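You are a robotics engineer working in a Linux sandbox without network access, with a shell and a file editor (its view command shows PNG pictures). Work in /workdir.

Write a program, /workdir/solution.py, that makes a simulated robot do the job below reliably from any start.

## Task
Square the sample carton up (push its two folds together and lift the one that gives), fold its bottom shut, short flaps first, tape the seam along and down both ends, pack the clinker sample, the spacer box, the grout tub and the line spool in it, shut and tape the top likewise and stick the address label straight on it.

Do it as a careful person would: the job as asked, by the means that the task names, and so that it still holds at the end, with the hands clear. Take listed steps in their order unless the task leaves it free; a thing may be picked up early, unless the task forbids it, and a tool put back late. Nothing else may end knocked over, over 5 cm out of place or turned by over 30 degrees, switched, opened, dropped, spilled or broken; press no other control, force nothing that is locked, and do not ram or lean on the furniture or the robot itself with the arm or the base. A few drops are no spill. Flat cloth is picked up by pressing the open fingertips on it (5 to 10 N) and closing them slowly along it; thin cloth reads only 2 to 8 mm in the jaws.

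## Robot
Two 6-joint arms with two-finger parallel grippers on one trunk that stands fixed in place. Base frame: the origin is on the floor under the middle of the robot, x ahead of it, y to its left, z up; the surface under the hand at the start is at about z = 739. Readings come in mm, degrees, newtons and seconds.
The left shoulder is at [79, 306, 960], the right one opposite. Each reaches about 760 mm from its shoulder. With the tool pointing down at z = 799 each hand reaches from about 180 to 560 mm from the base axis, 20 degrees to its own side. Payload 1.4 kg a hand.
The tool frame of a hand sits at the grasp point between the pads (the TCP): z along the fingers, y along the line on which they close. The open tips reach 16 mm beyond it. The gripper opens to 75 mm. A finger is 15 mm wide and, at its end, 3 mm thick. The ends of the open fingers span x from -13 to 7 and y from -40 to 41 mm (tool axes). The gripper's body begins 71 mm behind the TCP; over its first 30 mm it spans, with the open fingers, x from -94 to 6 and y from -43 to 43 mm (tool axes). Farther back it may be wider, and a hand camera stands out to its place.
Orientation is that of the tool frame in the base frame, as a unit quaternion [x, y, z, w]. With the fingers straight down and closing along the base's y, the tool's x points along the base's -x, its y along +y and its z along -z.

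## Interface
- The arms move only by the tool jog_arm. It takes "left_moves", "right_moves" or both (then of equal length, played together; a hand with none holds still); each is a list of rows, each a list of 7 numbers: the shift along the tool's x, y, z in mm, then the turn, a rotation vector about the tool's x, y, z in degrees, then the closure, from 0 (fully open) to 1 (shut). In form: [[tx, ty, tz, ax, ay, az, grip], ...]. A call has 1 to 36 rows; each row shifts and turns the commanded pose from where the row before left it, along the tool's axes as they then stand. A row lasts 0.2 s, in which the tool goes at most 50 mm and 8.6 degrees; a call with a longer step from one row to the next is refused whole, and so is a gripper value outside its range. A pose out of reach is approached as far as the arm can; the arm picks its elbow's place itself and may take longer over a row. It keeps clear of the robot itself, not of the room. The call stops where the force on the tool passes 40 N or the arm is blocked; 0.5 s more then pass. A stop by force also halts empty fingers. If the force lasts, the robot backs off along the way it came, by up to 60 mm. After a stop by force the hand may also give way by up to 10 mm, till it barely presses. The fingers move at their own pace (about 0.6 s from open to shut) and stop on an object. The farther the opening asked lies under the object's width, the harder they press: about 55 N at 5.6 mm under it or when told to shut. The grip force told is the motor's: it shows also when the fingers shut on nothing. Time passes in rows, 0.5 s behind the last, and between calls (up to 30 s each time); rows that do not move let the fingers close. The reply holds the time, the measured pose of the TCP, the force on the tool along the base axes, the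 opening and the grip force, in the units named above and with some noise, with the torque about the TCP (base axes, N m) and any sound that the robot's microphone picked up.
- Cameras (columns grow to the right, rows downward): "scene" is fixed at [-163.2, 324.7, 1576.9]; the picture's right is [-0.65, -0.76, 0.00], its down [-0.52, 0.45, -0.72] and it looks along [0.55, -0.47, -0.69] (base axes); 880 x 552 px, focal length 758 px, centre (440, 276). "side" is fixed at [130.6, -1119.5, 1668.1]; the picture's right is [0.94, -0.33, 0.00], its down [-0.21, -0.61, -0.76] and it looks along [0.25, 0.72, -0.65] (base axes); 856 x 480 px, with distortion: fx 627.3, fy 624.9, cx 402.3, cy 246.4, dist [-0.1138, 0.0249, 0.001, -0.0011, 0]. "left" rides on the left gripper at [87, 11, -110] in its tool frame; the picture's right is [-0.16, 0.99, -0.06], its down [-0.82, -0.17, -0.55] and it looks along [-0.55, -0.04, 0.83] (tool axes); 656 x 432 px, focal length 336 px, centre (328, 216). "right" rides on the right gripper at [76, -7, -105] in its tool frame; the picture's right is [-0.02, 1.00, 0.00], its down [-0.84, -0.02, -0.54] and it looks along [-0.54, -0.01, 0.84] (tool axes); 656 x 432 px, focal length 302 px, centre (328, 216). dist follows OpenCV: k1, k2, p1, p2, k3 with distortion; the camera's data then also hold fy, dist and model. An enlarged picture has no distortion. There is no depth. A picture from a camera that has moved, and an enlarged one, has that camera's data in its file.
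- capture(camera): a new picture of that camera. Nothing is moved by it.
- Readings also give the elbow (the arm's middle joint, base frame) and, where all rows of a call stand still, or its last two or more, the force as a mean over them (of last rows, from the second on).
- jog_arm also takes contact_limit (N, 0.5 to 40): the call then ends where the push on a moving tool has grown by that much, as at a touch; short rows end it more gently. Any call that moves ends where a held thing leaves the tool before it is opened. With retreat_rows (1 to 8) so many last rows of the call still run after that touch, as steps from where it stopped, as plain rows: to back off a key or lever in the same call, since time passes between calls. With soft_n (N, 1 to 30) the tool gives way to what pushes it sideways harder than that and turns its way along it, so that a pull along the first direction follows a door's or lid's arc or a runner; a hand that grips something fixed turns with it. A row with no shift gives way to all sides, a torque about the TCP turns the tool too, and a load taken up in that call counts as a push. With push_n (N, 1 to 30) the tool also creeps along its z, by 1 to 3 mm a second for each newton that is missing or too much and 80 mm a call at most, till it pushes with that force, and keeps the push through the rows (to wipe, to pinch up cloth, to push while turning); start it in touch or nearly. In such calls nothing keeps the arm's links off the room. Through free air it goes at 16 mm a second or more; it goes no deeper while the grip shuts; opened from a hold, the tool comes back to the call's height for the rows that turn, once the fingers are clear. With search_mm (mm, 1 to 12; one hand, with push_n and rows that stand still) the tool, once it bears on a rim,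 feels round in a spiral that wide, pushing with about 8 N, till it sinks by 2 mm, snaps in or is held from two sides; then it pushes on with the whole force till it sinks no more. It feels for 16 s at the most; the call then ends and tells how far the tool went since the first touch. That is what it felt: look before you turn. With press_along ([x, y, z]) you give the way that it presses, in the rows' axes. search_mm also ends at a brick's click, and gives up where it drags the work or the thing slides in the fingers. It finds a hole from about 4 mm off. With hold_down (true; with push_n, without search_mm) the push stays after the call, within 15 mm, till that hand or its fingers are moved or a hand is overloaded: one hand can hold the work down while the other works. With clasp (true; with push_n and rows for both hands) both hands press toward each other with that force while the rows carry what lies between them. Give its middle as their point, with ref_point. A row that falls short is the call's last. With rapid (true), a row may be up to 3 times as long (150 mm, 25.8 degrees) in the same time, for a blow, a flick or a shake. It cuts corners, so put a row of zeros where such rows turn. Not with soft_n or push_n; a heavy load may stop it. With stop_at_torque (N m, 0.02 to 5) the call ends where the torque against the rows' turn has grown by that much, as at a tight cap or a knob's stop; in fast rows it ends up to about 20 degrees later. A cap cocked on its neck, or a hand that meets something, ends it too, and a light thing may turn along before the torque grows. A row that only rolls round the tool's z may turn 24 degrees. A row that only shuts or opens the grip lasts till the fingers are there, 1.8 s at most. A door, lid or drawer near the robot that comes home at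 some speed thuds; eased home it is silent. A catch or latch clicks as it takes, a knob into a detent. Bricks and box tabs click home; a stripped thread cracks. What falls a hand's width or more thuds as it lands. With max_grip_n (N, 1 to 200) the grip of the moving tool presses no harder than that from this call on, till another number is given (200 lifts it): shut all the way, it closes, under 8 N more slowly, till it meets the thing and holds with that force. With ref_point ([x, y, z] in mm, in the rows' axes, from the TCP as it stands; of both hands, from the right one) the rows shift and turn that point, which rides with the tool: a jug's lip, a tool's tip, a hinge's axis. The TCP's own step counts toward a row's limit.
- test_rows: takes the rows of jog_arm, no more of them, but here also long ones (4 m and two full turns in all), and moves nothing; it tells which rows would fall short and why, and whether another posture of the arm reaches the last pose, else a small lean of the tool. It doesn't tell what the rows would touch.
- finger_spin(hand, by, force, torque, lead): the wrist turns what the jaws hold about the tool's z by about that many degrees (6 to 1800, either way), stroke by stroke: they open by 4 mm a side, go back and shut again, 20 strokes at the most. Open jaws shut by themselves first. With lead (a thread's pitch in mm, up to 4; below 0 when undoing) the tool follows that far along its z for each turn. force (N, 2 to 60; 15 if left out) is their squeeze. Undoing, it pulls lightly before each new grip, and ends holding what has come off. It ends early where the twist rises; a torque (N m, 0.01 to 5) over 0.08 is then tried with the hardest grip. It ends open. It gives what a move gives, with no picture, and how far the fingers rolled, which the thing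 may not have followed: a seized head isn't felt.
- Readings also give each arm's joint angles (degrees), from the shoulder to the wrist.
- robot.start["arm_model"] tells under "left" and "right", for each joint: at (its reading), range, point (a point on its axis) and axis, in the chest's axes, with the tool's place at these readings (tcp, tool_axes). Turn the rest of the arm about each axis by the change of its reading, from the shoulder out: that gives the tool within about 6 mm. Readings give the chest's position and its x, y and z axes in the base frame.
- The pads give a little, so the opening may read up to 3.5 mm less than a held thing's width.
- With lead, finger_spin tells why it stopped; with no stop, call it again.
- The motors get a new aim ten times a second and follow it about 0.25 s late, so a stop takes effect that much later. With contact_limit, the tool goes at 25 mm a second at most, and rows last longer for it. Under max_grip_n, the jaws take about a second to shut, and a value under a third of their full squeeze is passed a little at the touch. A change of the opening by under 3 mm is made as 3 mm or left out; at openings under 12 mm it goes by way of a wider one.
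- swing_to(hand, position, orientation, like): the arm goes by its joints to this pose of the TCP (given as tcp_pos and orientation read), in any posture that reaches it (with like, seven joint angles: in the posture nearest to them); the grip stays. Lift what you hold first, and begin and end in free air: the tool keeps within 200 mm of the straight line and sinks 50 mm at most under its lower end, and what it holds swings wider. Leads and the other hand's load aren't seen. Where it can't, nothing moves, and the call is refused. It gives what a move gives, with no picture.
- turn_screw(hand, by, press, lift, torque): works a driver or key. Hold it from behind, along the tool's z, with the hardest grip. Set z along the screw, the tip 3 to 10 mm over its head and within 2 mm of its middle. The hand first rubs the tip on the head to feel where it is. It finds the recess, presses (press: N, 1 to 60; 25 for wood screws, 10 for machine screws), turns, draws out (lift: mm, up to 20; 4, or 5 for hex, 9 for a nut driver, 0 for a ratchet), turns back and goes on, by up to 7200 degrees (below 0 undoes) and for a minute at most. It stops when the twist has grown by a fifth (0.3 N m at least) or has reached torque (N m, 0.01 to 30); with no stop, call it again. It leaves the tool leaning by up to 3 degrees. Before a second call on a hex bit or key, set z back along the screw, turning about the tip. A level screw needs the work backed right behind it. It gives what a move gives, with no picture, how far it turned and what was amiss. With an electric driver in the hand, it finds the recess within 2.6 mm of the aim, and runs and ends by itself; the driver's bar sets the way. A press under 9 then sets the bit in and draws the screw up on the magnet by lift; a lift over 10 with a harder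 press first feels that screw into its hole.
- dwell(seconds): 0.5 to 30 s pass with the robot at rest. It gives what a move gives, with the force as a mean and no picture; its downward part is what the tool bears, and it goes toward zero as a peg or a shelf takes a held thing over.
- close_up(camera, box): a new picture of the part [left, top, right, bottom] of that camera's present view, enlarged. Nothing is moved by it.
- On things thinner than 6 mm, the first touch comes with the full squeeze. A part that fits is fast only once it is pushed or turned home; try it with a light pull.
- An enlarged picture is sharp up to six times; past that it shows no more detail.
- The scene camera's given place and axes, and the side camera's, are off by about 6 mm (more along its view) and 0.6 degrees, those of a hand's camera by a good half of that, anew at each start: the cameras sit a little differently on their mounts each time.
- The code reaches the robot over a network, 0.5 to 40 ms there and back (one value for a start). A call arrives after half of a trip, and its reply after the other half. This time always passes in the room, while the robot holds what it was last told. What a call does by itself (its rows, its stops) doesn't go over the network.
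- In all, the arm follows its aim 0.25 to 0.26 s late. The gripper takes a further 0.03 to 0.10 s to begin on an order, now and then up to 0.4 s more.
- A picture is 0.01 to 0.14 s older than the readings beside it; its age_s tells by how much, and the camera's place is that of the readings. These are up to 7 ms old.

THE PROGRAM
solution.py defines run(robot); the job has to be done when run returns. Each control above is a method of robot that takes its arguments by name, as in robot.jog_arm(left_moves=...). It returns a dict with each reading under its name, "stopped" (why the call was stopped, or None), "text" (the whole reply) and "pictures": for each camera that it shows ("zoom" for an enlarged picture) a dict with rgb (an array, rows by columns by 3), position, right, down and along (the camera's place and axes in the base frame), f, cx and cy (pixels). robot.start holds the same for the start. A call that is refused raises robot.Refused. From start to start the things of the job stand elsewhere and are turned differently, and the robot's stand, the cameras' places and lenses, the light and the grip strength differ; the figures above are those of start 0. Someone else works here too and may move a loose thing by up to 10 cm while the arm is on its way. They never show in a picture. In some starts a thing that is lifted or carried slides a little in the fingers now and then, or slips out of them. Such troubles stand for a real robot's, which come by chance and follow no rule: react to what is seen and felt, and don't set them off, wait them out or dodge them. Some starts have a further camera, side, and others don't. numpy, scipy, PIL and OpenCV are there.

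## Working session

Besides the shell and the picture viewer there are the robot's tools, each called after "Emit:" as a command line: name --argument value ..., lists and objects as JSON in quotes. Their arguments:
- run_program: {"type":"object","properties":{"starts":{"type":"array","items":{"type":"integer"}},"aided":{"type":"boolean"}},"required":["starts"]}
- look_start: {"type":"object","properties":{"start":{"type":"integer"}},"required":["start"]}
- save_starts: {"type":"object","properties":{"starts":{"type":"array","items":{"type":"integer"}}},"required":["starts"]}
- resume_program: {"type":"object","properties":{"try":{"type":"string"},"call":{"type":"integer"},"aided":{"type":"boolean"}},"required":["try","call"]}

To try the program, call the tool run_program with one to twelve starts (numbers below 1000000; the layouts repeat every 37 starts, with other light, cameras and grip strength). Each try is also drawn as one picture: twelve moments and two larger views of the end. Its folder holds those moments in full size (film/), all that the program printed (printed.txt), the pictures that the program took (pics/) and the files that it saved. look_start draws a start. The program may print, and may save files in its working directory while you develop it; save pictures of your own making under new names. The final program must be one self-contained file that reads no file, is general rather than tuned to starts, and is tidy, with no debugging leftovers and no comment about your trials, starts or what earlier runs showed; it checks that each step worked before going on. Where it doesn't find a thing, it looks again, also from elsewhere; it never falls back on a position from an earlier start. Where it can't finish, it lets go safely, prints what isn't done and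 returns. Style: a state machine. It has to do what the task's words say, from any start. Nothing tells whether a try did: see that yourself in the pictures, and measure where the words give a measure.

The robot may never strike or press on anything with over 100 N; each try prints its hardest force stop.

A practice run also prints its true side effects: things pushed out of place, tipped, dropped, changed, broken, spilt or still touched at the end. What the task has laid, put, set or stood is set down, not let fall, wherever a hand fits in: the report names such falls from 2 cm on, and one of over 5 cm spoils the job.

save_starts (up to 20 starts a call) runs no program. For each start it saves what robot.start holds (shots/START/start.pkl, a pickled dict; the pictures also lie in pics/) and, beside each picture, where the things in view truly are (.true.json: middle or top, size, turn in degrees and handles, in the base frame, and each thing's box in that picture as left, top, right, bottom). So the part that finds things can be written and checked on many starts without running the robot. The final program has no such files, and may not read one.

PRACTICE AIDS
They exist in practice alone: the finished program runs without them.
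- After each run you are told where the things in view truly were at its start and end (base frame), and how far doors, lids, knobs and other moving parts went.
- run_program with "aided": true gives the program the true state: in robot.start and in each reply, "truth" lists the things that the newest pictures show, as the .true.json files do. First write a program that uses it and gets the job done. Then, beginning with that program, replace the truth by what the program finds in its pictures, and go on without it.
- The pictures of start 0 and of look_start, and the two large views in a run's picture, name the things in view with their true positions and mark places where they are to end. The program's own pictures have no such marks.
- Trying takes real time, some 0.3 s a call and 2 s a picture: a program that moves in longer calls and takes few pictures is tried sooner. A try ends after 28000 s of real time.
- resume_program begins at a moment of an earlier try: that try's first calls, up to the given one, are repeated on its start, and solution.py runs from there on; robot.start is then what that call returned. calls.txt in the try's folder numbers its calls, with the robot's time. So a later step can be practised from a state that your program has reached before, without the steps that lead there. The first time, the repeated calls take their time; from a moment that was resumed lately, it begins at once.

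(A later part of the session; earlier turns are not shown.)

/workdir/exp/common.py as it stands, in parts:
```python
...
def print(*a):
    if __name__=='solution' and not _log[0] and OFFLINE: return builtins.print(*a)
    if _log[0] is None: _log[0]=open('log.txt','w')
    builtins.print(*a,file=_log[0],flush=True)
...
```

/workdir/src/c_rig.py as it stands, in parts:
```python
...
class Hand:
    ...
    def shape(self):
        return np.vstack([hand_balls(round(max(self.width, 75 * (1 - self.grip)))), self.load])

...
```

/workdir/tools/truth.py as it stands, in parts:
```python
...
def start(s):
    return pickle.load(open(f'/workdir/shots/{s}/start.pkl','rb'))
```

```bash
cd /workdir && for f in exp/tipm.py exp/sq.py exp/e10.py exp/e12.py exp/e15.py exp/fl.py exp/e16.py exp/e17.py; do echo "#### $f"; cat $f; done
```

```text
#### exp/tipm.py
CT=vec(-3,0,16)
def box(c,yaw,tilt): return pose(c,rot(yaw*Z)@rot(-tilt*Y))
def cl(H,B,at,q,out=0,f=0,s=0):
    k=1 if H.side=='left' else -1; W=B@pose((0,110*k,0),rot(s*Z)); p=apply(W,vec(at[0],(4+out)*k,at[1]))
    return H.chain.pressing(tipat(p,W[:3,:3]@rot(-q*Y)@pointing(-90*k,48,-90*k),CT),p,-f*k*B[:3,1])
def clgo(rig,S,**k): return rig.go(left=[cl(rig.left,*s) for s in S],right=[cl(rig.right,*s) for s in S],**k)
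def raised(H,T,z):
    q=H.chain.solve(T)[0]
    for i in range(40):
        p=H.chain.forward(q)[:3,3]
        if p[2]>z-1: break
        q[1:3]+=np.degrees(np.linalg.lstsq(np.vstack([H.chain.jacobian(q,p)[:3,1:3],30*np.eye(2)]),[0,0,min(10,z-p[2]),0,0],rcond=None)[0]); q[2]=max(q[2],27)
    return H.chain.forward(q)
def via(H,T,z=960):
    a=raised(H,H.aim,z); b=raised(H,T,z); return [a]+jpath(H,b,6,a)+[T]
#### exp/sq.py
tip=vec(-3,0,16)
def wall(rig):
    T=truth(rig)
    for n in ('left','right'):
        if f'sample carton {n} wall' in T: return T[f'sample carton {n} wall']['now']
    return 180-T.get('sample carton back wall',{}).get('now',178)
def lying(rig):
    B,th,F=oracle(truth(rig)); yaw=heading(-B[:3,1]); return apply(B,-80*vec(sin(th),-cos(th),0)-4*X),yaw,vec(cos(yaw),sin(yaw),0)
WEDGE=vec(-17,0,12)
def square(rig,top):
    robot=rig.robot; R=rig.right; L=rig.left
    C,yaw,er=lying(rig)
    def lp(a,z,f=0,fz=0,t=30): p=C+er*a+z*Z; return L.chain.pressing(tipat(p,pointing(yaw,t,-90),tip),p,f*er+fz*Z)
    def rp(a,z,f=0,fz=0,t=20): p=C+er*a+z*Z; return R.chain.pressing(tipat(p,pointing(yaw+160,t,0),WEDGE),p,-f*er+fz*Z)
    def at(H): d=apply(H.read,tip if H is L else WEDGE)-C; return d@er,d[2]
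    def rep(t): print(rig.robot._n-1,t,'L',np.array(at(L)),I([L.force@er,L.force[2]]),'R',np.array(at(R)),I([R.force@er,R.force[2]]),'W',wall(rig),truth(rig).get('sample carton',{}).get('tilt'),I([(lying(rig)[0]-C)@er]))
    rig.go(left=lp(-118,100),right=rp(285,100),lg=1,rg=1)
    rig.go(left=lp(-118,20),right=rp(285,30))
    rig.go(left=lp(-118,-3),right=rp(285,6),hold=2,step=8); rep('down')
    zl=at(L)[1]; zr=at(R)[1]; al=at(L)[0]
    rig.go(left=lp(al,zl,0,-2),right=rp(al+378,zr+1),hold=2,step=5); ar=al+380; rep('in')
    for f in (10,17,24,30):
        rig.go(left=lp(al,zl,f,-3-f*.2),right=rp(ar,zr+max(0,f-10)*.9,f),step=8); rep('push')
    if wall(rig)<4 and not OFFLINE: snap(rig,'scene','a0'); raise Trouble('flat')
    S=((24,35,4),(16,50,8),(8,65,15))
    rig.go(left=[lp(al,zl,f,-3-f*.2) for f,z,d in S],right=[rp(ar-d,zr+z,f) for f,z,d in S],step=8); rep('ease')
    arc=lambda a,fz=0,t=15: rp(al+224+160*cos(a),8+160*sin(a),0,fz,t)
    A=(45,60,75,90)
    rig.go(left=[lp(al,zl,0,-2,t=max(30,a-50)) for a in A],right=[arc(a,-a/15) for a in A],step=12); rep('a90')
    rig.go(left=[lp(al-40,zl+30,t=40),lp(al-90,zl+120,t=40)]); rep('leftaway')
    rig.go(right=[arc(100,-8),arc(112,-8,10)],step=10); rep('112')
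    rig.go(right=rp(al+224+160*cos(112),8+160*sin(top)+4,0,-2,0),step=10); rep('over'); snap(rig,'scene','a0')
    rig.go(right=[rp(al+224+160*(cos(112)-cos(top)+cos(a)),12+160*sin(a),0,0,0) for a in range(top,85,-10)],step=10); rep('back')
    rig.go(right=shifted(R.aim,20*Z+20*er)); rep('free')
#### exp/e10.py
def run(robot):
    rig=Rig(robot); R=rig.right; L=rig.left
    snap(rig,'side'); B,th,_=oracle(truth(rig))
    if OFFLINE: B,th=box((458,-101,806),-11,90),58
    y0=heading(B[:3,1])-90; P=apply(B,80*vec(sin(th),-cos(th),0)+vec(2,0,95))
    T=pose(P,pointing(y0,66,-90))
    rig.go(left=jpath(L,pose((400,150,980),pointing(-40,40))),right=via(R,T@pose((0,0,-60))),rg=.1); show(rig,'pre','r',True)
    rig.go(right=T,step=10,hold=2); cstate(rig); snap(rig,'right','a')
    rig.go(rg=1); show(rig,'shut','r'); snap(rig,'side'); cstate(rig)
    c=vec(410,-140,735+131); E=apply(box(c,-10,0),(82,0,95)); path=[]
    for t in np.linspace(0,1,9)[1:]:
        a=90*t; p=P+(E-P)*t; p[2]=735+8+164*cos(a)+226*sin(a); path.append(pose(p,pointing(y0+(-10-y0)*t,max(16,90-a-5) if a>19 else 66,-90)))
    rig.go(right=path[:4],step=15,hold=2); cstate(rig); show(rig,'half','r')
    rig.go(right=path[4:],step=15,hold=2); cstate(rig); show(rig,'up','r')
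    rig.go(right=shifted(path[-1],-12*Z),hold=3); cstate(rig); show(rig,'down','r'); zoom(rig,'side',c,'b',220)
    rig.go(rg=.6,hold=4); cstate(rig); rig.go(rg=1); show(rig,'held','r'); B=cstate(rig)
#### exp/e12.py
def run(robot):
    rig=Rig(robot); R=rig.right; L=rig.left
    snap(rig,'side'); B,th,_=oracle(truth(rig))
    if OFFLINE: B,th=box((462,-109,803),-18,90),52
    y0=heading(B[:3,1])-90; B=box(B[:3,3],y0,90); C=apply(B,-80*vec(sin(th),-cos(th),0)); C[2]=735; F=box(C,y0,90)
    lp=lambda a,z: tipat(apply(F,(z,a,0)),pointing(y0-65,52,-90),tip)
    roof=lambda a,dy=0: pose(apply(F,(6+160*sin(a),-160*cos(a)+dy,95)),pointing(y0,70,-90))
    rig.go(left=via(L,lp(135,15),850)); rig.go(left=lp(114,2),step=8,hold=1)
    rig.go(right=[roof(a) for a in (60,75,90,105,118)],step=15,hold=2); cstate(rig); show(rig,'118')
    rig.go(left=[lp(160,30),lp(260,90)])
    rig.go(right=[roof(a,160*cos(a)+75) for a in (130,145,158)],step=12,hold=2); cstate(rig); show(rig,'158','r'); zoom(rig,'scene',C,'a',220)
    rig.go(right=[shifted(roof(a,160*cos(a)+75*(a-90)/68),(158-a)*.2*Z) for a in (145,130,110,90)],step=15,hold=2); snap(rig,'side'); cstate(rig); show(rig,'90','r')
    P=R.aim[:3,3].copy(); c=vec(420,-140,735+131); E=apply(box(c,-10,0),(82,0,95)); path=[]
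    for t in np.linspace(0,1,9)[1:]:
        a=90*t; p=P+(E-P)*t; p[2]=735+14+164*cos(a)+226*sin(a); path.append(pose(p,pointing(y0+(-10-y0)*t,min(70,max(16,90-a-5)),-90)))
    rig.go(right=path,step=15,hold=2); cstate(rig); show(rig,'up','r')
    rig.go(right=shifted(R.aim,25*X),rg=0,step=8,hold=3)
    rig.go(right=raised(R,R.aim,1040),step=12); snap(rig,'side'); B=cstate(rig); show(rig,'free','r')
    if OFFLINE: B=box((460,-140,866),-13,0)
    def sp(H,a,F=0*X,r=68):
        k=1 if H is L else -1; W=B@pose((0,110*k,46.5)); p=apply(W,(0,k*(-r*sin(a)+6*cos(a)),r*cos(a)+6*sin(a)))
        return H.chain.pressing(tipat(p,W[:3,:3]@pointing(-90*k+(20 if k>0 else -20),55,0),vec(-13+min(20,max(0,a)/3),0,16)),p,F)
    rig.go(left=via(L,sp(L,-25),1040),right=via(R,sp(R,-25),1040),lg=1,rg=1); show(rig,'pre'); cstate(rig)
    def to(A):
        for a in A:
            rig.go(left=sp(L,a,-L.force),right=sp(R,a,-R.force),step=8,hold=3); _,th,F=oracle(truth(rig)); g=lambda n:F.get(n+' bottom',np.nan)
            print(a,'W',round(th),'flaps',np.array([g(n) for n in ('left','right','front','back')]),I(L.force@B[:3,:3]),I(R.force@B[:3,:3]))
            if abs(th-90)>25 and not OFFLINE: raise Trouble('shear')
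    to((0,15,30,45,60,75,90,90)); zoom(rig,'side',B[:3,3]+60*Z,'b',130); show(rig); to((75,60,45,30,60,90,105,120,120)); zoom(rig,'side',B[:3,3]+60*Z,'c',130); to((105,90,75,60,45))
    rig.go(left=shifted(L.aim,60*Z+60*Y),right=shifted(R.aim,60*Z-60*Y)); cstate(rig)
    rig.take(robot.dwell(seconds=20)); cstate(rig); show(rig,'end'); zoom(rig,'side',B[:3,3]+60*Z,'d',130)
#### exp/e15.py
def flapframe(B,k,a): return B@pose((0,112*k,46.5),rot(a*k*X))
def run(robot):
    rig=Rig(robot); R=rig.right; L=rig.left
    snap(rig,'side'); B=cstate(rig)
    if OFFLINE: B=box((450,-125,866),-12,0)
    def rep(t):
        B2,th,F=oracle(truth(rig)); g=lambda n:F.get(n+' bottom',np.nan)
        print(rig.robot._n+CALL0-1,t,'W',round(th),'flaps',np.array([g(n) for n in ('left','right','front','back')]),I(R.force@B[:3,:3]),'w',R.width,I((B2[:3,3]-B[:3,3])@B[:3,:3]),I(turn_of(B[:3,:3].T@B2[:3,:3])))
    rig.go(left=via(L,pose((330,300,950),pointing(0,20,0)),960))
    for k,P,x in ((-1,20,-3),(1,20,-3)):
        def tp(a,t,r=52,w=0,f=0):
            p=apply(flapframe(B,k,a),(x,2*k*(w>0),r)); A=B[:3,:3]@rot(t*k*X)@pointing(0,P,0)
            return R.chain.pressing(tipat(p,A,vec(-3,k*w/2,16)),p,-f*Z)
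        rig.go(right=[tp(0,0,105)],rg=0); rig.go(right=tp(0,0),step=15,hold=2); rep('at'); snap(rig,'right',f'at{k}'); snap(rig,'side')
        rig.go(rg=1,hold=2); rep('pinch')
        if k<0: B=box((440,-180,866),28,0); rig.go(right=tp(0,0),step=10,turn=4,hold=2); rep('moved')
        rig.go(right=[tp(a,a,f=3) for a in (10,25,40,55)],step=8,turn=5,hold=2); rep('55'); zoom(rig,'side',B[:3,3]+60*Z,f'a{k}',160)
        rig.go(right=tp(60,50,w=60,f=4),rg=.2,step=12,hold=2); rep('open')
        rig.go(right=[tp(70,30,w=60,f=5),tp(85,0,w=60,f=6)],step=8,hold=2); rep('85')
        for a in (100,115,130): rig.go(right=tp(a,0,w=60,f=6),step=8,hold=4); rep(a)
        zoom(rig,'side',B[:3,3]+60*Z,f'b{k}',160)
        rig.go(right=[tp(90,0,w=60),tp(30,0,115,w=60)],step=15); rep('free')
        if not OFFLINE: B=cstate(rig)
#### exp/fl.py
def flapframe(B,k,a): return B@pose((0,112*k,46.5),rot(a*k*X))
def longframe(B,k,a): return B@pose((82*k,0,50.5),rot(-a*k*Y))
def frep(rig,B,t,end='bottom',S='lr'):
    B2,th,F=oracle(truth(rig)); g=lambda n:F.get(n+' '+end,np.nan)
    if B2 is None: B2=B
    print(rig.robot._n+CALL0-1,t,'W',round(th),'flaps',*[round(g(n),0) for n in ('left','right','front','back')],*[f'{H.side[0]}F{I(H.force@B[:3,:3])} w{H.width:.0f}' for H in rig.hands.values() if H.side[0] in S],'d',I((B2[:3,3]-B[:3,3])@B[:3,:3]),I(turn_of(B[:3,:3].T@B2[:3,:3])))
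    known=('left_','right_','chest','clock','stopped','text','truth','pictures','left joints allow','right joints allow')
    for k,v in rig.reply.items():
        if not k.startswith(known) and k!='arm_model' and 'clock' in rig.reply and 'taken' not in str(v) and 'times;' not in str(v): print('   >>',k,v)
def fork(L,B,y,z,f=0,P=48,x=0):
    p=apply(B,(x,y,54.5+z)); return L.chain.pressing(tipat(p,B[:3,:3]@pointing(-90,P,0),vec(7,0,16)),p,-f*Z)
def iron(R,B,z,f=0,x=-8,y=0):
    p=apply(B,(x,y,50.5+z)); return R.chain.pressing(tipat(p,B[:3,:3]@rot(-max(14,3+max(0,z)*.16-y*.17)*Y)@pointing(90,33,180),vec(-53,0,-22)),p,-f*Z)
def rfork(R,B,x,z,f=0,y=-72,p=-5):
    P=apply(B,(x,y,54.5+z)); return R.chain.pressing(tipat(P,B[:3,:3]@rot(-max(0,z-20)*.3*Y)@pointing(90,p,180),CT),P,-f*Z)
#### exp/e16.py
def run(robot):
    rig=Rig(robot); R=rig.right; L=rig.left
    snap(rig,'side'); B=cstate(rig)
    if OFFLINE: B=box((434,-174,866),27,0)
    rep=lambda t: frep(rig,B,t)
    rig.go(right=jpath(R,iron(R,B,115,y=-50)),rg=1)
    for k in (1,-1):
        def tp(a,y=76,r=53,f=0,P=72):
            F=longframe(B,k,a); p=apply(F,(0,y,r)); return L.chain.pressing(tipat(p,F[:3,:3]@pointing(-90,P,0),CT),p,-f*Z)
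        rig.go(left=via(L,tp(0,135),1000),lg=0); rig.go(left=tp(0),step=15,hold=2)
        rig.go(lg=1,hold=2); rep('pinch')
        if k>0: rig.go(right=[iron(R,B,25),iron(R,B,-5,5)],step=12,hold=2)
        rig.go(left=[tp(a,f=4) for a in (0,10,20,32)],step=8,turn=5,hold=2)
        if k>0: rig.go(right=[iron(R,B,20),iron(R,B,60,y=-50),iron(R,B,110,y=-90)],step=20)
        rig.go(left=[tp(a,f=5) for a in (45,60,76)],step=8,turn=5,hold=12); rep(76)
        rig.go(left=[tp(a) for a in (60,46)],step=12,hold=1); rig.go(lg=.75); rig.go(left=tp(46,140),step=15); rep('free')
    zoom(rig,'side',B[:3,3]+60*Z,'a',160)
    rig.go(left=[fork(L,B,130,75,P=80),fork(L,B,35,75,P=80)],lg=0); snap(rig,'left','a1'); snap(rig,'side')
    for z,f,P in ((40,3,80),(25,10,78),(10,15,72),(0,21,60)): rig.go(left=fork(L,B,35,z,f,P),step=8,hold=2); rep(z)
    if not OFFLINE and oracle(truth(rig))[2].get('front bottom',90)<75: raise Trouble('open')
    rig.go(lg=.3,hold=3); rep('narrow'); zoom(rig,'side',B[:3,3]+60*Z,'b',160); snap(rig,'left','c')
    rig.go(right=via(R,pose((400,-520,950),pointing(-30,30,0)),1000),rg=.2)
    G=pose(vec(460,-566,764)+rot(43*Z)@vec(235,-34,0),rot(43*Z)); T=G@GRIP
    rig.go(right=[shifted(T,100*Z)],rg=0.2); rig.go(right=T,step=15,hold=2)
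    rig.go(rg=1,hold=3); rig.go(right=shifted(T,100*Z),step=12,hold=3)
    H=gp(R,apply(B,(0,-200,40)),27,-20)
    rig.go(right=jpath(R,H),step=20,turn=5,hold=3); show(rig,'hang','r',True); snap(rig,'right','hang'); gstate(rig); snap(rig,'left','d'); snap(rig,'side','s1'); rep('end')
#### exp/e17.py
def run(robot):
    rig=Rig(robot); R=rig.right; L=rig.left
    snap(rig,'side'); B=cstate(rig)
    if OFFLINE: B=box((434,-174,866),27,0)
    rep=lambda t: frep(rig,B,t)
    for k in (1,-1):
        def tp(a,y=76,r=53,f=0,P=72):
            F=longframe(B,k,a); p=apply(F,(0,y,r)); return L.chain.pressing(tipat(p,F[:3,:3]@pointing(-90,P,0),CT),p,-f*Z)
        if k<0:
            rig.go(left=via(L,tp(0,135),1000),lg=0); rig.go(left=tp(0),step=15,hold=2)
            rig.go(lg=1,hold=2); rep('pinch')
            rig.go(left=[tp(a,f=4) for a in (0,15,30,45,60,76)],step=8,turn=5,hold=2); rep(76)
            rig.go(right=rfork(R,B,22,32,5),step=8,hold=1); rep('lifted')
            rig.go(right=rfork(R,B,0,32,5),rg=.4,step=12,hold=1); rep('opened')
            rig.go(right=rfork(R,B,0,16,11),step=8,hold=1); rep('both')
        else: rig.go(right=[rfork(R,B,22,45),rfork(R,B,22,16,5)],step=15,hold=1); rep('tip')
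        rig.go(left=tp(76),lg=.86,hold=1); rig.go(left=tp(76,140),step=12); rep('free')
        rig.go(right=rfork(R,B,22*(k>0),0,12 if k>0 else 20),step=8,hold=2); rep('flat')
    zoom(rig,'side',B[:3,3]+60*Z,'a',160)
    if not OFFLINE and oracle(truth(rig))[2].get('front bottom',90)<75: raise Trouble('open')
    rig.go(left=[fork(L,B,140,40,P=65),fork(L,B,60,30,P=45)],lg=.35); snap(rig,'left','a1'); snap(rig,'side')
    for f in (3,11,19): rig.go(left=fork(L,B,60,0,f,45),step=10,hold=1)
    rig.go(right=[rfork(R,B,0,0),rfork(R,B,0,30,y=-70)],step=15); rep('left'); zoom(rig,'side',B[:3,3]+60*Z,'b',160); snap(rig,'left','c')
    rig.go(right=via(R,pose((400,-520,950),pointing(-30,30,0)),1000),rg=.2)
    G=pose(vec(460,-566,764)+rot(43*Z)@vec(235,-34,0),rot(43*Z)); T=G@GRIP
    rig.go(right=[shifted(T,100*Z)],rg=0.2); rig.go(right=T,step=15,hold=2)
    rig.go(rg=1,hold=3); rig.go(right=shifted(T,100*Z),step=12,hold=3)
    H=gp(R,apply(B,(0,-200,40)),27,-20)
    rig.go(right=jpath(R,H),step=20,turn=5,hold=3); show(rig,'hang','r',True); snap(rig,'right'); gstate(rig); snap(rig,'left','d'); snap(rig,'side','s1'); rep('end')
```

```bash
cd /workdir && for f in exp/gun.py exp/e18.py exp/e19.py exp/e20.py exp/e23.py exp/e25.py exp/e26.py exp/e27.py exp/lk.py exp/e28.py tools/ba0.py tools/ba1.py tools/dry.py tools/mk.sh tools/cam.py tools/truth.py tools/last.sh; do echo "#### $f"; cat $f; done
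```

```text
#### exp/gun.py
def gunframe(rig):
    g=truth(rig)['red tape gun']; A=rot(g['yaw']*Z)
    return pose(np.array(g['handles'][0])+A@vec(235,-34,0),A)
GRIP=pose((-190,34,-3),np.diag([1.,-1,-1]))
def gstate(rig,tag=''):
    g=truth(rig).get('red tape gun'); R=rig.right
    if g: print('   G',tag,'c',I(apply(inverse(R.read),g['centre'])),'h',I(apply(inverse(R.read),g['handles'][0])),g['yaw'],g['tilt'],g['foot_top_z'],{k:v for k,v in g.items() if k not in('name','centre','handles','yaw','tilt','foot_top_z','size','box')})
def gp(H,p,yaw=0,lean=0,f=vec(0,0,0)):
    A=pointing(yaw,88,-lean)@GRIP[:3,:3].T; T=pose(p,A)@GRIP
    return H.chain.pressing(T,apply(T,vec(70,-25,0)),4.5*Z,np.array(p,float),f)
def roller(H): return (H.read@inverse(GRIP))[:3,3]
#### exp/e18.py
def run(robot):
    rig=Rig(robot); R=rig.right; L=rig.left; L.grip=.35
    B=box((425,-180.5,866),22,0); snap(rig,'side')
    def g(y,z,lean,fy=0,fz=0): return gp(R,apply(B,(0,y,z)),22,lean,B[:3,:3]@vec(0,fy,fz))
    def rep(t): frep(rig,B,t+I(apply(inverse(B),roller(R))))
    rig.go(right=g(-150,0,-30),hold=2); rep('near')
    rig.go(right=g(-126,0,-30),step=8,hold=2); rep('touch')
    rig.go(right=g(-126,0,-30,6),step=8,hold=5); rep('press')
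    for z in (25,52): rig.go(right=g(-126,z,-30,6),step=6,hold=2); rep('up')
    zoom(rig,'scene',B[:3,3],'a',200); snap(rig,'side')
    rig.go(right=[g(-114-12*cos(a),54.5+12*sin(a),-30+a*.4,6*cos(a),-6*sin(a)) for a in (20,45,70,90)],step=6,turn=4,hold=2); rep('edge'); snap(rig,'left','b',[230,150,450,300]); snap(rig,'side')
    for y in (-90,-60): rig.go(right=g(y,66.5,6,0,-6),step=6,hold=2); rep('top')
    zoom(rig,'scene',B[:3,3],'c',200); zoom(rig,'side',B[:3,3]+60*Z,'d',160); snap(rig,'left','e')
#### exp/e19.py
def run(robot):
    rig=Rig(robot); R=rig.right; L=rig.left; L.grip=.35
    B=box((425,-180.5,866),22,0); snap(rig,'side')
    def g(y,z,lean,fy=0,fz=0,Bx=None):
        Bx=B if Bx is None else Bx
        return gp(R,apply(Bx,(0,y,z)),heading(Bx[:3,0]),lean,Bx[:3,:3]@vec(0,fy,fz))
    def lt(p,f=0,Bx=None,h=-110):
        Bx=B if Bx is None else Bx
        p=apply(Bx,p); return L.chain.pressing(tipat(p,Bx[:3,:3]@pointing(h,45,-90),CT),p,-f*Z)
    def rep(t): frep(rig,B,t+I(apply(inverse(B),roller(R))))
    rig.go(right=g(-20,66.5,0,0,-6),step=6,hold=2)
    rig.go(left=[fork(L,B,60,0,0,45),fork(L,B,120,40,0,45)],step=15); rep('left off')
    rig.go(left=[lt((105,120,100),h=-90),lt((100,95,35),h=-90)],lg=1,hold=1)
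    Bs=[about(apply(B,(0,-20,0)),a*Z)@B for a in range(0,22,3)]
    rig.go(left=[lt((88,95,35),Bx=b,h=-90-4*i) for i,b in enumerate(Bs)],right=[g(-20,66.5,0,0,-3,b) for b in Bs],step=6,hold=2)
    snap(rig,'side'); B=cstate(rig) if not OFFLINE else Bs[-1]
    rig.go(left=[lt((100,95,80),h=-120),lt((68,80,75),h=-140)])
    for f in (3,11,19): rig.go(left=lt((68,80,54.5),f,h=-140),step=10,hold=1)
    rep('hold')
    rig.go(right=[g(-20,66.5,0,0,-6),g(60,66.5,40,0,-6)],step=8,turn=4,hold=1); rep('top')
    rig.go(right=[g(106,66.5,60,0,-4)],step=8,turn=4,hold=2); rep('top'); zoom(rig,'side',B[:3,3]+60*Z,'a',260)
    rig.go(right=[g(114+12*sin(a),54.5+12*cos(a),60,-2*sin(a),-2) for a in (0,30,60,90)],step=5,turn=4,hold=2); rep('edge')
    rig.go(right=[g(126,35,60,-4,-1),g(126,-5,60,-4,-1)],step=6,turn=4,hold=2); rep('down'); zoom(rig,'scene',B[:3,3],'b',200)
    for a in (52,46,40,34):
        rig.go(right=g(126+max(0,47-a)*.5,-5,a,-4,-1),step=8,turn=3,hold=2); rep(f'cut{a}')
    zoom(rig,'scene',B[:3,3],'c',200)
    rig.go(right=g(160,-10,40),step=8,turn=3,hold=2); snap(rig,'side'); rep('away')
    zoom(rig,'scene',B[:3,3],'d',200); zoom(rig,'side',B[:3,3]+60*Z,'e',160); print(list(truth(rig)))
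#### exp/e20.py
def run(robot):
    rig=Rig(robot); R=rig.right; L=rig.left
    B=box((401,-186,866),34,0); rep=lambda t:(snap(rig,'side'),frep(rig,B,t,'top'))
    p=apply(B,(68,80,54.5)); T=tipat(p,B[:3,:3]@pointing(-140,45,-90),CT)
    rig.go(left=[T,shifted(T,vec(0,10,20)),pose((400,200,980),pointing(-30,30,0))],step=15)
    G=pose(vec(460,-566,764)+rot(43*Z)@vec(235,-34,0),rot(43*Z)); T=G@GRIP
    rig.go(right=[gp(R,apply(B,(0,160,110)),34,30),gp(R,apply(B,(0,-240,110)),27,-20)])
    rig.go(right=jpath(R,shifted(T,100*Z)),hold=1); rig.go(right=R.chain.pressing(shifted(T,10*Z),apply(T,vec(70,-25,0)),4.5*Z),step=15,hold=1); rig.go(right=T,step=8,hold=2); show(rig,'down','r')
    rig.go(rg=.2,hold=2); rig.go(right=shifted(T,160*Z)); snap(rig,'right'); print(truth(rig).get('red tape gun'))
    rig.go(left=via(L,pv(L,B,-12,-42,40),1000),lg=1); snap(rig,'left','a')
    rig.go(right=via(R,pv(R,B,-12,-42,40),930),rg=1)
    pvgo(rig,B,[(-12,-42,0)],step=8,hold=1); pvgo(rig,B,[(-12,-42,0,6)],step=6,hold=2); rep('clasp')
    for z in (-20,0,20,40): pvgo(rig,B,[(-12,z,0,6)],step=6,hold=3); rep(z)
    zoom(rig,'scene',B[:3,3],'b',200)
    pvgo(rig,B,[(-12,-36,0,6)],step=6,hold=3); rep('down'); pvgo(rig,B,[(-12,-36,0),(-12,-36,30)],step=8,hold=1); rep('free'); zoom(rig,'scene',B[:3,3],'c',200)
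#### exp/e23.py
def vv(H,B,x,z,q,out=0,f=0,inw=27):
    k=1 if H.side=='left' else -1; p=apply(B,(x,k*(114+out),z)); q=max(q,35) if k>0 else q; A=B[:3,:3]@rot(-q*Y)@pointing(-90*k,inw,-90*k)
    s=np.sign(A[:,1]@B[:3,1])*k
    return H.chain.pressing(tipat(p,A,vec(-3,37.5*s,16)),p,-k*f*B[:3,1]+Z*(f>4)*.7)
def vgo(rig,S,**k): return rig.go(left=[vv(rig.left,*s) for s in S],right=[vv(rig.right,*s) for s in S],**k)
def run(robot):
    rig=Rig(robot); R=rig.right; L=rig.left
    B=box((443,-221.5,866),5,0)
    def rep(t):
        snap(rig,'side'); frep(rig,B,str(t)+''.join(I(apply(inverse(B)@h.read,CT)) for h in (L,R)),'top')
    rig.blocks={'t':Block(pose((600,0,700)),(900,2000,200)),'b':Block(shifted(B,-38*Z),(168,228,185))}
    for H in (L,R): rig.travel(H,vv(H,B,-85,30,65,30),0)
    rep('near')
    vgo(rig,[(B,-66,10,65,15),(B,-66,10,65),(B,-66,10,65,0,6)],step=8,hold=2); rep('clasp'); snap(rig,'left','a'); snap(rig,'right','b')
    E=vec(84,0,-130.5)
    for lo in (0,30,60):
        S=[]
        for a in range(lo+6,lo+31,6):
            p=E+rot(a*Y)@(vec(-66,0,10)-E); S+=[(B,-66+a*.8,p[2],max(65-a,8),0,6)]
        vgo(rig,S,step=10,turn=6); rep(lo+30)
    zoom(rig,'scene',B[:3,3],'c',200)
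    vgo(rig,[(B,6,p[2],8),(B,6,p[2],8,20),(B,6,p[2]+50,8,20)],step=8); rep('free')
#### exp/e25.py
def run(robot):
    rig=Rig(robot); R=rig.right; L=rig.left
    B=box((443,-223,818),7,-90)
    rig.blocks={'t':Block(pose((600,0,700)),(900,2000,160)),'b':Block(B@pose(-38*Z),(168,228,185)),'f':Block(pose((555,102,772)),(140,120,75))}
    def rep(t,n=None):
        snap(rig,'right',n); l=truth(rig).get('address label',{}); print(rig.robot._n+CALL0-1,t,I(apply(L.read,CT)),I(L.force),round(L.width,1),[l.get(k) for k in ('centre','yaw','tilt','foot_top_z')])
    look(rig,R,vec(400,-110,960),(500,104,850),None)
    F=pose((537,105,810),rot(-5.5*Z))
    def t(x,z,P): return tipat(apply(F,(x,0,z)),F[:3,:3]@pointing(0,P,-90),CT)
    P=max(p for p in range(30,90,2) if L.chain.solve(t(-75,0,p))[1]>4); print(P)
    rig.travel(L,t(-75,12,P),.65); rig.go(left=t(-44,0,P),step=8,hold=2); rep('at','a')
    rig.go(lg=1,hold=2); rep('pinch')
    rig.go(left=[t(-42,15,P),t(-35,40,P)],step=6,hold=1); rep('peel','b')
    rig.go(left=[t(-20,70,P),t(-10,100,P)],step=6,hold=1); rep('peel','c')
    rig.go(left=[t(-10,150,P),t(-10,150,85)],step=8,hold=1); rep('up','d'); snap(rig,'left','e')
#### exp/e26.py
def run(robot):
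    rig=Rig(robot); R=rig.right; L=rig.left
    B=box((443,-223,818),7,-90)
    rig.blocks={'t':Block(pose((600,0,700)),(900,2000,160)),'b':Block(B@pose(-38*Z),(168,228,185)),'f':Block(pose((555,102,772)),(140,120,75))}
    def rep(t,n=None):
        snap(rig,'scene'); l=truth(rig).get('address label',{}); print(rig.robot._n+CALL0-1,t,I(apply(L.read,CT)),I(L.force),round(L.width,1),[l.get(k) for k in ('centre','yaw','tilt','foot_top_z')],truth(rig).get('sample carton',{}).get('centre'))
        if n: zoom(rig,'scene',(440,-200,910),n,70)
    rig.travel(R,pose((330,-480,900),pointing(-30,0,0)),1)
    F=pose((443,-215,902),rot(-83*Z))
    def t(x,z,P=66,f=0): p=apply(F,(x,0,z)); return L.chain.pressing(tipat(p,F[:3,:3]@pointing(0,P,-90),CT),p,-f*Z)
    rig.travel(L,t(-44,90)); rep('above','a')
    for z in (50,25,8,0): rig.go(left=t(-44+z*z/220,z),step=6,hold=2); rep(z,f'b{50-z:02d}')
    rig.go(lg=.8,left=t(-44,6),hold=2); rep('open','c')
    rig.go(left=t(-75,6),step=6,hold=2); rep('back','d')
    rig.go(left=t(-100,40),step=10,hold=2); rep('away','e')
#### exp/e27.py
def run(robot):
    rig=Rig(robot); R=rig.right; L=rig.left
    B=box((443,-223,818),7,-90)
    rig.blocks={'t':Block(pose((600,0,700)),(900,2000,160)),'b':Block(B@pose(-38*Z),(168,228,185)),'f':Block(pose((555,102,772)),(140,120,75))}
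    def rep(t,n=None):
        snap(rig,'scene'); l=truth(rig).get('address label',{}); print(rig.robot._n+CALL0-1,t,I(apply(L.read,CT)),I(L.force),round(L.width,1),[l.get(k) for k in ('centre','yaw','tilt','foot_top_z')],truth(rig).get('sample carton',{}).get('centre'))
        if n: zoom(rig,'scene',(440,-200,910),n,70)
    F=pose((443,-215,902),rot(-83*Z))
    def t(x,z,P=66,f=0): p=apply(F,(x,0,z)); return L.chain.pressing(tipat(p,F[:3,:3]@pointing(0,P,-90),CT),p,-f*Z)
    def r(x,y,z,f=0): p=apply(F,(x,y,z)); return R.chain.pressing(tipat(p,pointing(60,25,-37+90),CT),p,-f*Z)
    rig.travel(R,r(20,0,25),1); rig.go(right=[r(20,0,0),r(20,0,0,12)],step=8,hold=2); rep('press')
    rig.go(lg=.8,left=t(-44,0),hold=2); rep('open')
    for x in (-65,-90,-115): rig.go(left=t(x,0),step=6,hold=2); rep(x)
    rig.go(left=t(-150,40),step=10,hold=2); rep('away'); snap(rig,'left','a')
    rig.go(right=[r(50,0,0,8),r(-52,0,0,8),r(-52,0,30),r(40,0,60)],step=12,hold=2); rep('wiped'); snap(rig,'left','b'); snap(rig,'right','c')
#### exp/lk.py
def look(rig,H,eye,at,name,grip=None,box=None):
    c=snap(rig,H.side) if not OFFLINE else None
    C=inverse(H.read)@pose(c['position'],np.column_stack([c['right'],c['down'],c['along']])) if c else pose((80,0,-108),np.array([[0,1,0],[-.84,0,-.54],[-.54,0,.84]]).T)
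    C[:3,:3]=Rotation.from_matrix(C[:3,:3]).as_matrix()
    Ts=[pose(eye,axes_zx(np.array(at)-eye,X)@rot(r*Z))@inverse(C) for r in range(0,360,10)]
    def sc(T): q,s=H.chain.solve(T); return min(s,rig.clearance(H,q)/2,25)
    T=max(Ts,key=sc); print('look',round(sc(T))); rig.travel(H,T,grip); return snap(rig,H.side,name,box)
#### exp/e28.py
def run(robot):
    rig=Rig(robot); rng=np.random.default_rng(1); out=[]
    rig.blocks={'t':Block(pose((600,0,700)),(900,2000,260)),'w':Block(pose((820,0,850)),(400,2000,400))}
    for H,k in ((rig.left,1),(rig.right,-1)):
        c=robot.start['pictures'][H.side]; C=inverse(H.read if k>0 else R0)@pose(c['position'],Rotation.from_matrix(np.column_stack([c['right'],c['down'],c['along']])).as_matrix())
        if k>0: R0=rig.right.read; rig.travel(rig.right,pose((250,-520,1000),pointing(-45,10,0)),1)
        n=0
        while n<30:
            at=vec(rng.uniform(380,560),rng.uniform(-250,100)-100*(k<0),740); eye=vec(rng.uniform(230,560),at[1]+rng.uniform(-200,200)+80*k,rng.uniform(930,1200))
            T=pose(eye,axes_zx(at-eye,X)@rot(rng.uniform(0,360)*Z))@inverse(C); q,s=H.chain.solve(T)
            if s<8 or rig.clearance(H,q)<30: continue
            rig.travel(H,T,1); rig.take(robot.dwell(seconds=.5)); j=H.joints; F=np.r_[H.force,H.torque]; rd=H.read; p=snap(rig,H.side); out+=[dict(side=H.side,aim=q,joints=j,read=rd,F=F,pic=p)]; n+=1
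        if k>0: rig.travel(H,pose((280,480,1000),pointing(40,10,0)))
    if not OFFLINE: pickle.dump(dict(views=out,model=robot.start['arm_model'],start=robot.start['pictures']),open('cal.pkl','wb'))
#### tools/ba0.py
import sys; sys.path.insert(0,'.')
from solution import *
import builtins,time; P=builtins.print
k=sys.argv[1]; D=pickle.load(open(f'runs/056_start{k}/cal.pkl','rb')); V=D['views']; t0=time.time()
sift=cv2.SIFT_create(900,contrastThreshold=.015)
for v in V:
    p=v['pic']; C=pose(p['position'],Rotation.from_matrix(np.column_stack([p['right'],p['down'],p['along']])).as_matrix()); v['C']=C
    m=np.full(p['rgb'].shape[:2],255,np.uint8)
    for x,y,z,r in carried(inverse(C)@v['read'],hand_balls(0)[4:]):
        if z>10: cv2.circle(m,(int(p['cx']+p['f']*x/z),int(p['cy']+p['f']*y/z)),int(p['f']*r/z+22),0,-1)
    kp,d=sift.detectAndCompute(cv2.cvtColor(p['rgb'],cv2.COLOR_RGB2GRAY),m)
    u=np.array([a.pt for a in kp])+.25; v['ray']=unit(np.c_[(u-[p['cx'],p['cy']])/p['f'],np.ones(len(u))]); v['d']=np.sqrt(d/d.sum(1,keepdims=True))
P('feat',np.median([len(v['d']) for v in V]),time.time()-t0)
M=[]
for i,j in itertools.combinations(range(len(V)),2):
    a,b=V[i],V[j]; S=a['d']@b['d'].T; n=S.argmax(1); r=np.arange(len(n)); mut=S.argmax(0)[n]==r; s1=S[r,n].copy(); S[r,n]=0
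    ok=mut&((1-s1)<.7*(1-S.max(1)))
    if ok.sum()<15: continue
    A,B=a['ray'][ok],b['ray'][n[ok]]
    E,inl=cv2.findEssentialMat(A[:,:2]/A[:,2:],B[:,:2]/B[:,2:],np.eye(3),cv2.RANSAC,.99,1/330,300)
    if inl is not None and inl.sum()>=15: w=np.flatnonzero(inl); w=w[np.linspace(0,len(w)-1,min(40,len(w))).astype(int)]; M+=[(i,j,*x,*y) for x,y in zip(A[w],B[w])]
M=np.array(M); P('matches',len(M),'pairs',len(set(map(tuple,M[:,:2]))),time.time()-t0)
for v in V: v.pop('d'); v.pop('pic')
pickle.dump((V,M,D['model']),open(f'tmp/ba{k}.pkl','wb'))
#### tools/ba1.py
import sys; sys.path.insert(0,'.')
from solution import *
import builtins,time; P=builtins.print; np.set_printoptions(precision=2)
def gravity(c,q):
    L=c.links(q); w=apply(c.tool,c.wrist_in_tool); t=np.zeros(6)
    for n,p,m in ((1,(c.point[1]+c.point[2])/2,1.47),(2,(c.point[2]+c.point[3])/2,.98),(3,w+vec(30,0,15),.47),(4,w,.4),(5,apply(c.tool,(-36,0,-95)),.7)):
        t[:n+1]-=(c.jacobian(q,apply(L[n],p))[2]*m*9.81/1000)[:n+1]
    return t
def load(k):
    V,M,model=pickle.load(open(f'tmp/ba{k}.pkl','rb')); CH=[Chain(model[s],vec(0,0,960)) for s in SIDES]
    return V,M,CH
def epi(C,M):
    i,j=M[:,0].astype(int),M[:,1].astype(int)
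    a=np.einsum('nij,nj->ni',C[i,:3,:3],M[:,2:5]); b=np.einsum('nij,nj->ni',C[j,:3,:3],M[:,5:8]); t=C[j,:3,3]-C[i,:3,3]
    ta,tb=np.cross(t,a),np.cross(t,b); return 330*(ta*b).sum(1)/np.sqrt((ta**2).sum(1)+(tb**2).sum(1))
def gn(f,sig,scales=(20,10,4,2,1,.7,.5,.5),x=None):
    x=np.zeros(len(sig)) if x is None else x
    for s in scales:
        r=f(x*sig); J=np.array([(f((x+1e-3*e)*sig)-r)/1e-3 for e in np.eye(len(x))]).T; w=1/(1+(r/s)**2)**2/s**2
        x=x-np.linalg.solve((J.T*w)@J+np.eye(len(x)),J.T@(w*r)+x)
    return x*sig,f(x*sig)
if __name__=='__main__':
  for k in sys.argv[1:]:
    V,M,CH=load(k); Q=np.array([v['joints'] for v in V]).reshape(2,30,6); A=np.array([v['aim'] for v in V]).reshape(2,30,6); C0=np.array([v['C'] for v in V]).reshape(2,30,4,4)
    P(k,'fk',max(gap(CH[i//30].forward(v['joints']),v['read'])[0] for i,v in enumerate(V)))
    G=np.array([[gravity(CH[h],q) for q in Q[h]] for h in (0,1)]); K=np.array([np.linalg.inv(CH[h].forward(Q[h]))@C0[h] for h in (0,1)]); Fr=np.tanh((A-Q)/.1)
    def f(x):
        x=x.reshape(2,5,6); return epi(np.concatenate([CH[h].forward(Q[h]+x[h,0]+x[h,2]*G[h]+x[h,3]*np.tanh(G[h]/.05)+x[h,4]*Fr[h])@K[h]@pose(x[h,1,:3],rot(x[h,1,3:])) for h in (0,1)]),M[::2])
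    for use in ((0,0,0),(1,0,0),(1,1,0),(1,1,1)):
        sig=np.tile(np.r_[[1.5]*6,3,3,4,.35,.35,.35,vec(0,.1,.1,1,1,1)*use[0],[.5*use[1]]*6,[.5*use[2]]*6],2); x,r=gn(f,sig); P(use,'median px',np.median(abs(r)).round(3))
    for row in np.hstack(x.reshape(2,5,6)): P(row)
#### tools/dry.py
# kinematic dry run of solution.py (reach check only)
import sys; sys.path.insert(0,'/workdir/tools'); sys.path.insert(0,'/workdir')
import truth as TR; import solution as S, numpy as np
from scipy.spatial.transform import Rotation
CH={h:S.Chain(S.MODEL[h],S.vec(0,0,960)) for h in S.SIDES}
class Rb:
    _n=0
    class Refused(Exception): pass
    def __init__(s,k):
        s.start=TR.start(k); th=TR.things(k)
        th.setdefault('red tape gun',{'name': 'red tape gun', 'centre': [457.0, -537.0, 773.0], 'size': [307.0, 125.0, 58.0], 'yaw': 53.0, 'tilt': 0, 'foot_top_z': [744.0, 802.0], 'handles': [[414.0, -622.0, 773.0]]})
        s.start['truth']=list(th.values()); s.r=dict(s.start)
    def set(s,h,T): s.r[h+'_tcp_pos']=T[:3,3]; s.r[h+'_orientation']=Rotation.from_matrix(T[:3,:3]).as_quat(); s.r[h+'_joint angles']=np.insert(CH[h].solve(T)[0],2,0)
    def jog_arm(s,**k):
        s._n+=1
        for h in S.SIDES:
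            T=S.pose(s.r[h+'_tcp_pos'],Rotation.from_quat(s.r[h+'_orientation']).as_matrix())
            for row in k.get(h+'_moves',[]): T=T@S.pose(row[:3],S.rot(row[3:6]))
            s.set(h,T)
        return dict(s.r)
    def swing_to(s,hand,position,orientation,**k):
        s._n+=1; s.set(hand,S.pose(position,Rotation.from_quat(orientation).as_matrix())); return dict(s.r)
    def dwell(s,**k): s._n+=1; return dict(s.r)
    def capture(s,**k): s._n+=1; return dict(s.r)
    def close_up(s,camera,**k): s._n+=1; return dict(s.r,pictures={'zoom':s.r['pictures'][camera]})
S.Image.Image.save=lambda *a,**k:None
if len(sys.argv)<3: S.show=S.gstate=lambda *a,**k:None; S.cstate=lambda r,*a:S.oracle(S.truth(r))[0]
def make(a):
    if ':' not in a: return Rb(int(a))
    t,c=a.split(':'); import glob; d=glob.glob(f'/workdir/runs/{int(t):03d}_*')[0]; r=Rb(int(d.split('start')[1])%37)
    J=np.loadtxt(d+'/joints.txt')
    for i,h in enumerate(S.SIDES):
        q=J[(J[:,1]==i)&(J[:,0]<=int(c))][-1,2:8]; r.set(h,S.Chain(S.MODEL[h],S.vec(0,0,960)).forward(q))
    r.start=dict(r.r); return r
S.run(make(sys.argv[1])); print('dry ok')
#### tools/mk.sh
#!/bin/bash
# usage: [RES=try:call] mk.sh exp/foo.py : builds solution.py from src/*.py + exp/common.py + the experiment
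cd /workdir; (cat src/[a-y]_*.py exp/common.py "$@"; [ -n "$RES" ] && python3 tools/res.py $RES; echo "run=guarded(run)") > solution.py; python3 -m py_compile solution.py && echo built
#### tools/cam.py
import numpy as np, cv2, json
from PIL import Image
def load(p):
    d=json.load(open(p.replace('.png','.json')))
    d={k:(np.array(v) if isinstance(v,list) else v) for k,v in d.items()}
    d['rgb']=np.array(Image.open(p).convert('RGB')); return d
def project(c,P):
    d=np.asarray(P,float)-c['position']
    z=d@c['along']; z=np.where(z>1,z,np.nan)
    x=d@c['right']/z; y=d@c['down']/z
    if 'dist' in c:
        k1,k2,p1,p2,k3=c['dist']; r=x*x+y*y; g=1+k1*r+k2*r*r+k3*r**3
        x,y=x*g+2*p1*x*y+p2*(r+2*x*x),y*g+p1*(r+2*y*y)+2*p2*x*y
    return np.stack([c['cx']+c['f']*x,c['cy']+c.get('fy',c['f'])*y],-1)
def ray(c,u):
    u=np.asarray(u,float)
    x=(u[...,0]-c['cx'])/c['f']; y=(u[...,1]-c['cy'])/c.get('fy',c['f'])
    if 'dist' in c:
        q=cv2.undistortPoints(np.stack([x,y],-1).reshape(-1,1,2),np.eye(3),np.array(c['dist'],float)).reshape(u.shape); x,y=q[...,0],q[...,1]
    d=x[...,None]*c['right']+y[...,None]*c['down']+c['along']
    return d/np.linalg.norm(d,axis=-1,keepdims=True)
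def onz(c,u,z):
    d=ray(c,u); return c['position']+d*((z-c['position'][2])/d[...,2])[...,None]
def top(c,z,x0=100,x1=900,y0=-900,y1=600,mm=2):
    xs=np.arange(x1,x0,-mm); ys=np.arange(y1,y0,-mm)
    X,Y=np.meshgrid(xs,ys,indexing='ij')
    u=np.nan_to_num(project(c,np.stack([X,Y,np.full(X.shape,z)],-1)),nan=-9).astype(np.float32)
    return cv2.remap(c['rgb'],u[...,0]-.5,u[...,1]-.5,cv2.INTER_LINEAR)
#### tools/truth.py
import json,glob,pickle
def things(s):
    out={}
    for f in sorted(glob.glob(f'/workdir/shots/{s}/pics/*.true.json')):
        for t in json.load(open(f))['things']:
            out.setdefault(t['name'],t)
    return out
def start(s):
    return pickle.load(open(f'/workdir/shots/{s}/start.pkl','rb'))
#### tools/last.sh
#!/bin/bash
cd /workdir; d=$(ls -d runs/* | tail -1); cat $d/log.txt; f=$(ls $d/*.png | grep -v film); rm -f tmp/m.jpg; [ -n "$f" ] && python3 tools/mont.py ${1:-4} ${2:-420} $f
```

View /workdir/start0/pics/000_scene.png

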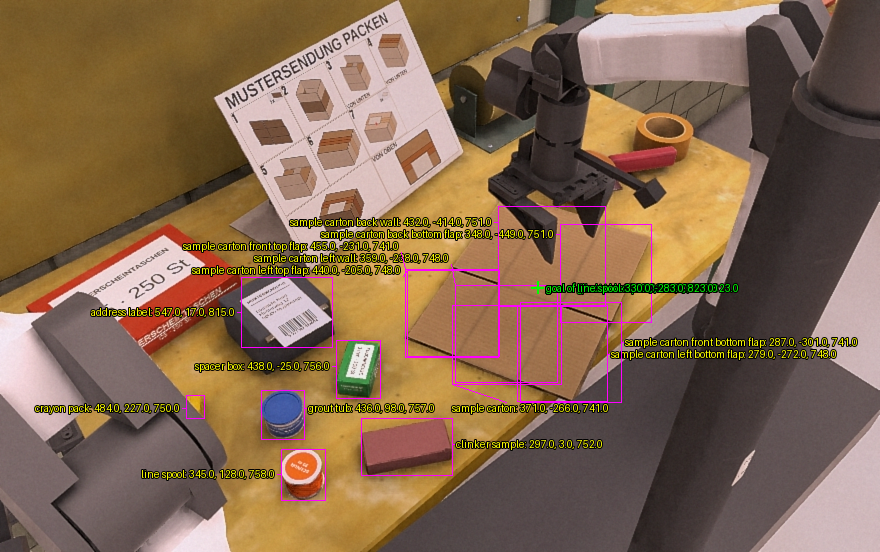

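```bash
cd /workdir && cat > tmp/a.py <<'E'
import sys; sys.path.insert(0,'tools')
import truth as T, numpy as np
np.set_printoptions(precision=2,suppress=True,linewidth=200)
from collections import defaultdict
D=defaultdict(list)
for s in list(range(37))+[41,78,374]:
    st=T.start(s)
    for c,p in st['pictures'].items():
        D[c].append([*p['position'],p['f'],*p['rgb'].shape[:2],'dist' in p])
    for h in ('left','right'): D['tcp'+h].append([*st[h+'_tcp_pos'],*st[h+'_orientation']])
    D['chest'].append(st['chest position'])
for k,v in D.items(): v=np.array(v,float); print(k,len(v),v.min(0),v.max(0),v.mean(0)[-1])
print(list(st.keys())); print({k:v for k,v in st['pictures']['scene'].items() if k!='rgb'})
print({p.get('model') for s in range(37) for p in T.start(s)['pictures'].values()})
for s in (4,41,78,374): print(s,T.start(s)['pictures']['scene']['position'],list(T.start(s)['pictures']))
E
python3 tmp/a.py; cat tools/res.py; ls runs/056_start3; head -c 600 runs/056_start3/calls.txt
```

```text
scene 40 [ -365.7 -1183.9  1358.5   463.2   552.    880.      0. ] [ 766.   983.  2306.5  758.3  552.   880.     0. ] 0.0
right 40 [ 174.9 -335.1 1053.4  301.1  432.   656.     0. ] [ 291.6  -65.8 1132.7  378.   432.   656.     0. ] 0.0
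left 40 [ 141.5   95.5 1048.4  298.4  432.   656.     0. ] [ 314.7  501.6 1134.9  376.8  432.   656.     0. ] 0.0
side 40 [ -398.6 -1414.3  1384.    420.    480.    856.      1. ] [ 865.7  969.7 2272.6  627.3  480.   856.     1. ] 1.0
tcpleft 40 [230.5   93.   943.5   -0.     1.    -0.    -0.01] [ 395.2   496.5  1026.1     0.      1.      0.01    0.  ] 0.00012499999999999995
tcpright 40 [ 258.4  -325.2   947.1    -0.      1.     -0.01   -0.01] [ 375.1   -61.2  1022.4     0.      1.      0.01    0.  ] -0.0018250000000000009
chest 40 [ -0.2  -0.2 959.8] [  0.2   0.3 960.2] 960.0050000000001
['stopped', 'text', 'clock', 'left_tcp_pos', 'left_orientation', 'left_wrist_force', 'left_wrist_torque', 'left_gripper_width', 'left_grasp_force', 'left_joint angles', 'left_elbow', 'right_tcp_pos', 'right_orientation', 'right_wrist_force', 'right_wrist_torque', 'right_gripper_width', 'right_grasp_force', 'right_joint angles', 'right_elbow', 'chest position', 'chest axes', 'pictures', 'arm_model']
{'position': array([  233.9, -1016.3,  1613.8]), 'right': array([ 0.98, -0.18,  0.  ]), 'down': array([-0.12, -0.66, -0.74]), 'along': array([ 0.13,  0.73, -0.67]), 'f': 758.3, 'cx': 440.0, 'cy': 276.0, 'age_s': 0.094}
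{None, 'radial'}
4 [ 266.1 -768.1 1358.5] ['scene', 'right', 'left', 'side']
41 [ 316.2 -689.2 1485.9] ['scene', 'right', 'left', 'side']
78 [ 153.2 -668.7 1472.7] ['scene', 'right', 'left', 'side']
374 [  233.9 -1016.3  1613.8] ['scene', 'right', 'left', 'side']
import sys,glob,numpy as np
t,c=sys.argv[1].split(':'); d=glob.glob(f'/workdir/runs/{int(t):03d}_*')[0]; J=np.loadtxt(d+'/joints.txt')
print('RESUME=',[J[(J[:,1]==i)&(J[:,0]<=int(c))][-1,2:8].tolist() for i in (0,1)],'; CALL0=',int(c))
cal.pkl
calls.txt
film
film.png
joints.txt
pics
printed.txt
solution.py
1 0.1 s test_rows
2 6.0 s jog_arm
3 6.0 s test_rows
4 12.7 s jog_arm
5 13.7 s dwell
6 13.7 s capture
7 14.1 s test_rows
8 20.6 s jog_arm
9 21.6 s dwell
10 21.6 s capture
11 22.0 s test_rows
12 26.5 s jog_arm
13 27.5 s dwell
14 27.5 s capture
15 27.5 s test_rows
16 32.0 s jog_arm
17 33.0 s dwell
18 33.0 s capture
19 33.0 s test_rows
20 37.4 s jog_arm
21 38.4 s dwell
22 38.4 s capture
23 38.4 s test_rows
24 40.9 s jog_arm
25 41.9 s dwell
26 41.9 s capture
27 42.3 s test_rows
28 50.0 s jog_arm
29 50.0 s test_rows
30 53.3 s jog_arm
31 54.3 s dwell
32 54.3 s capture
33 54.3 s test_rows
34 57.2 s jo
```

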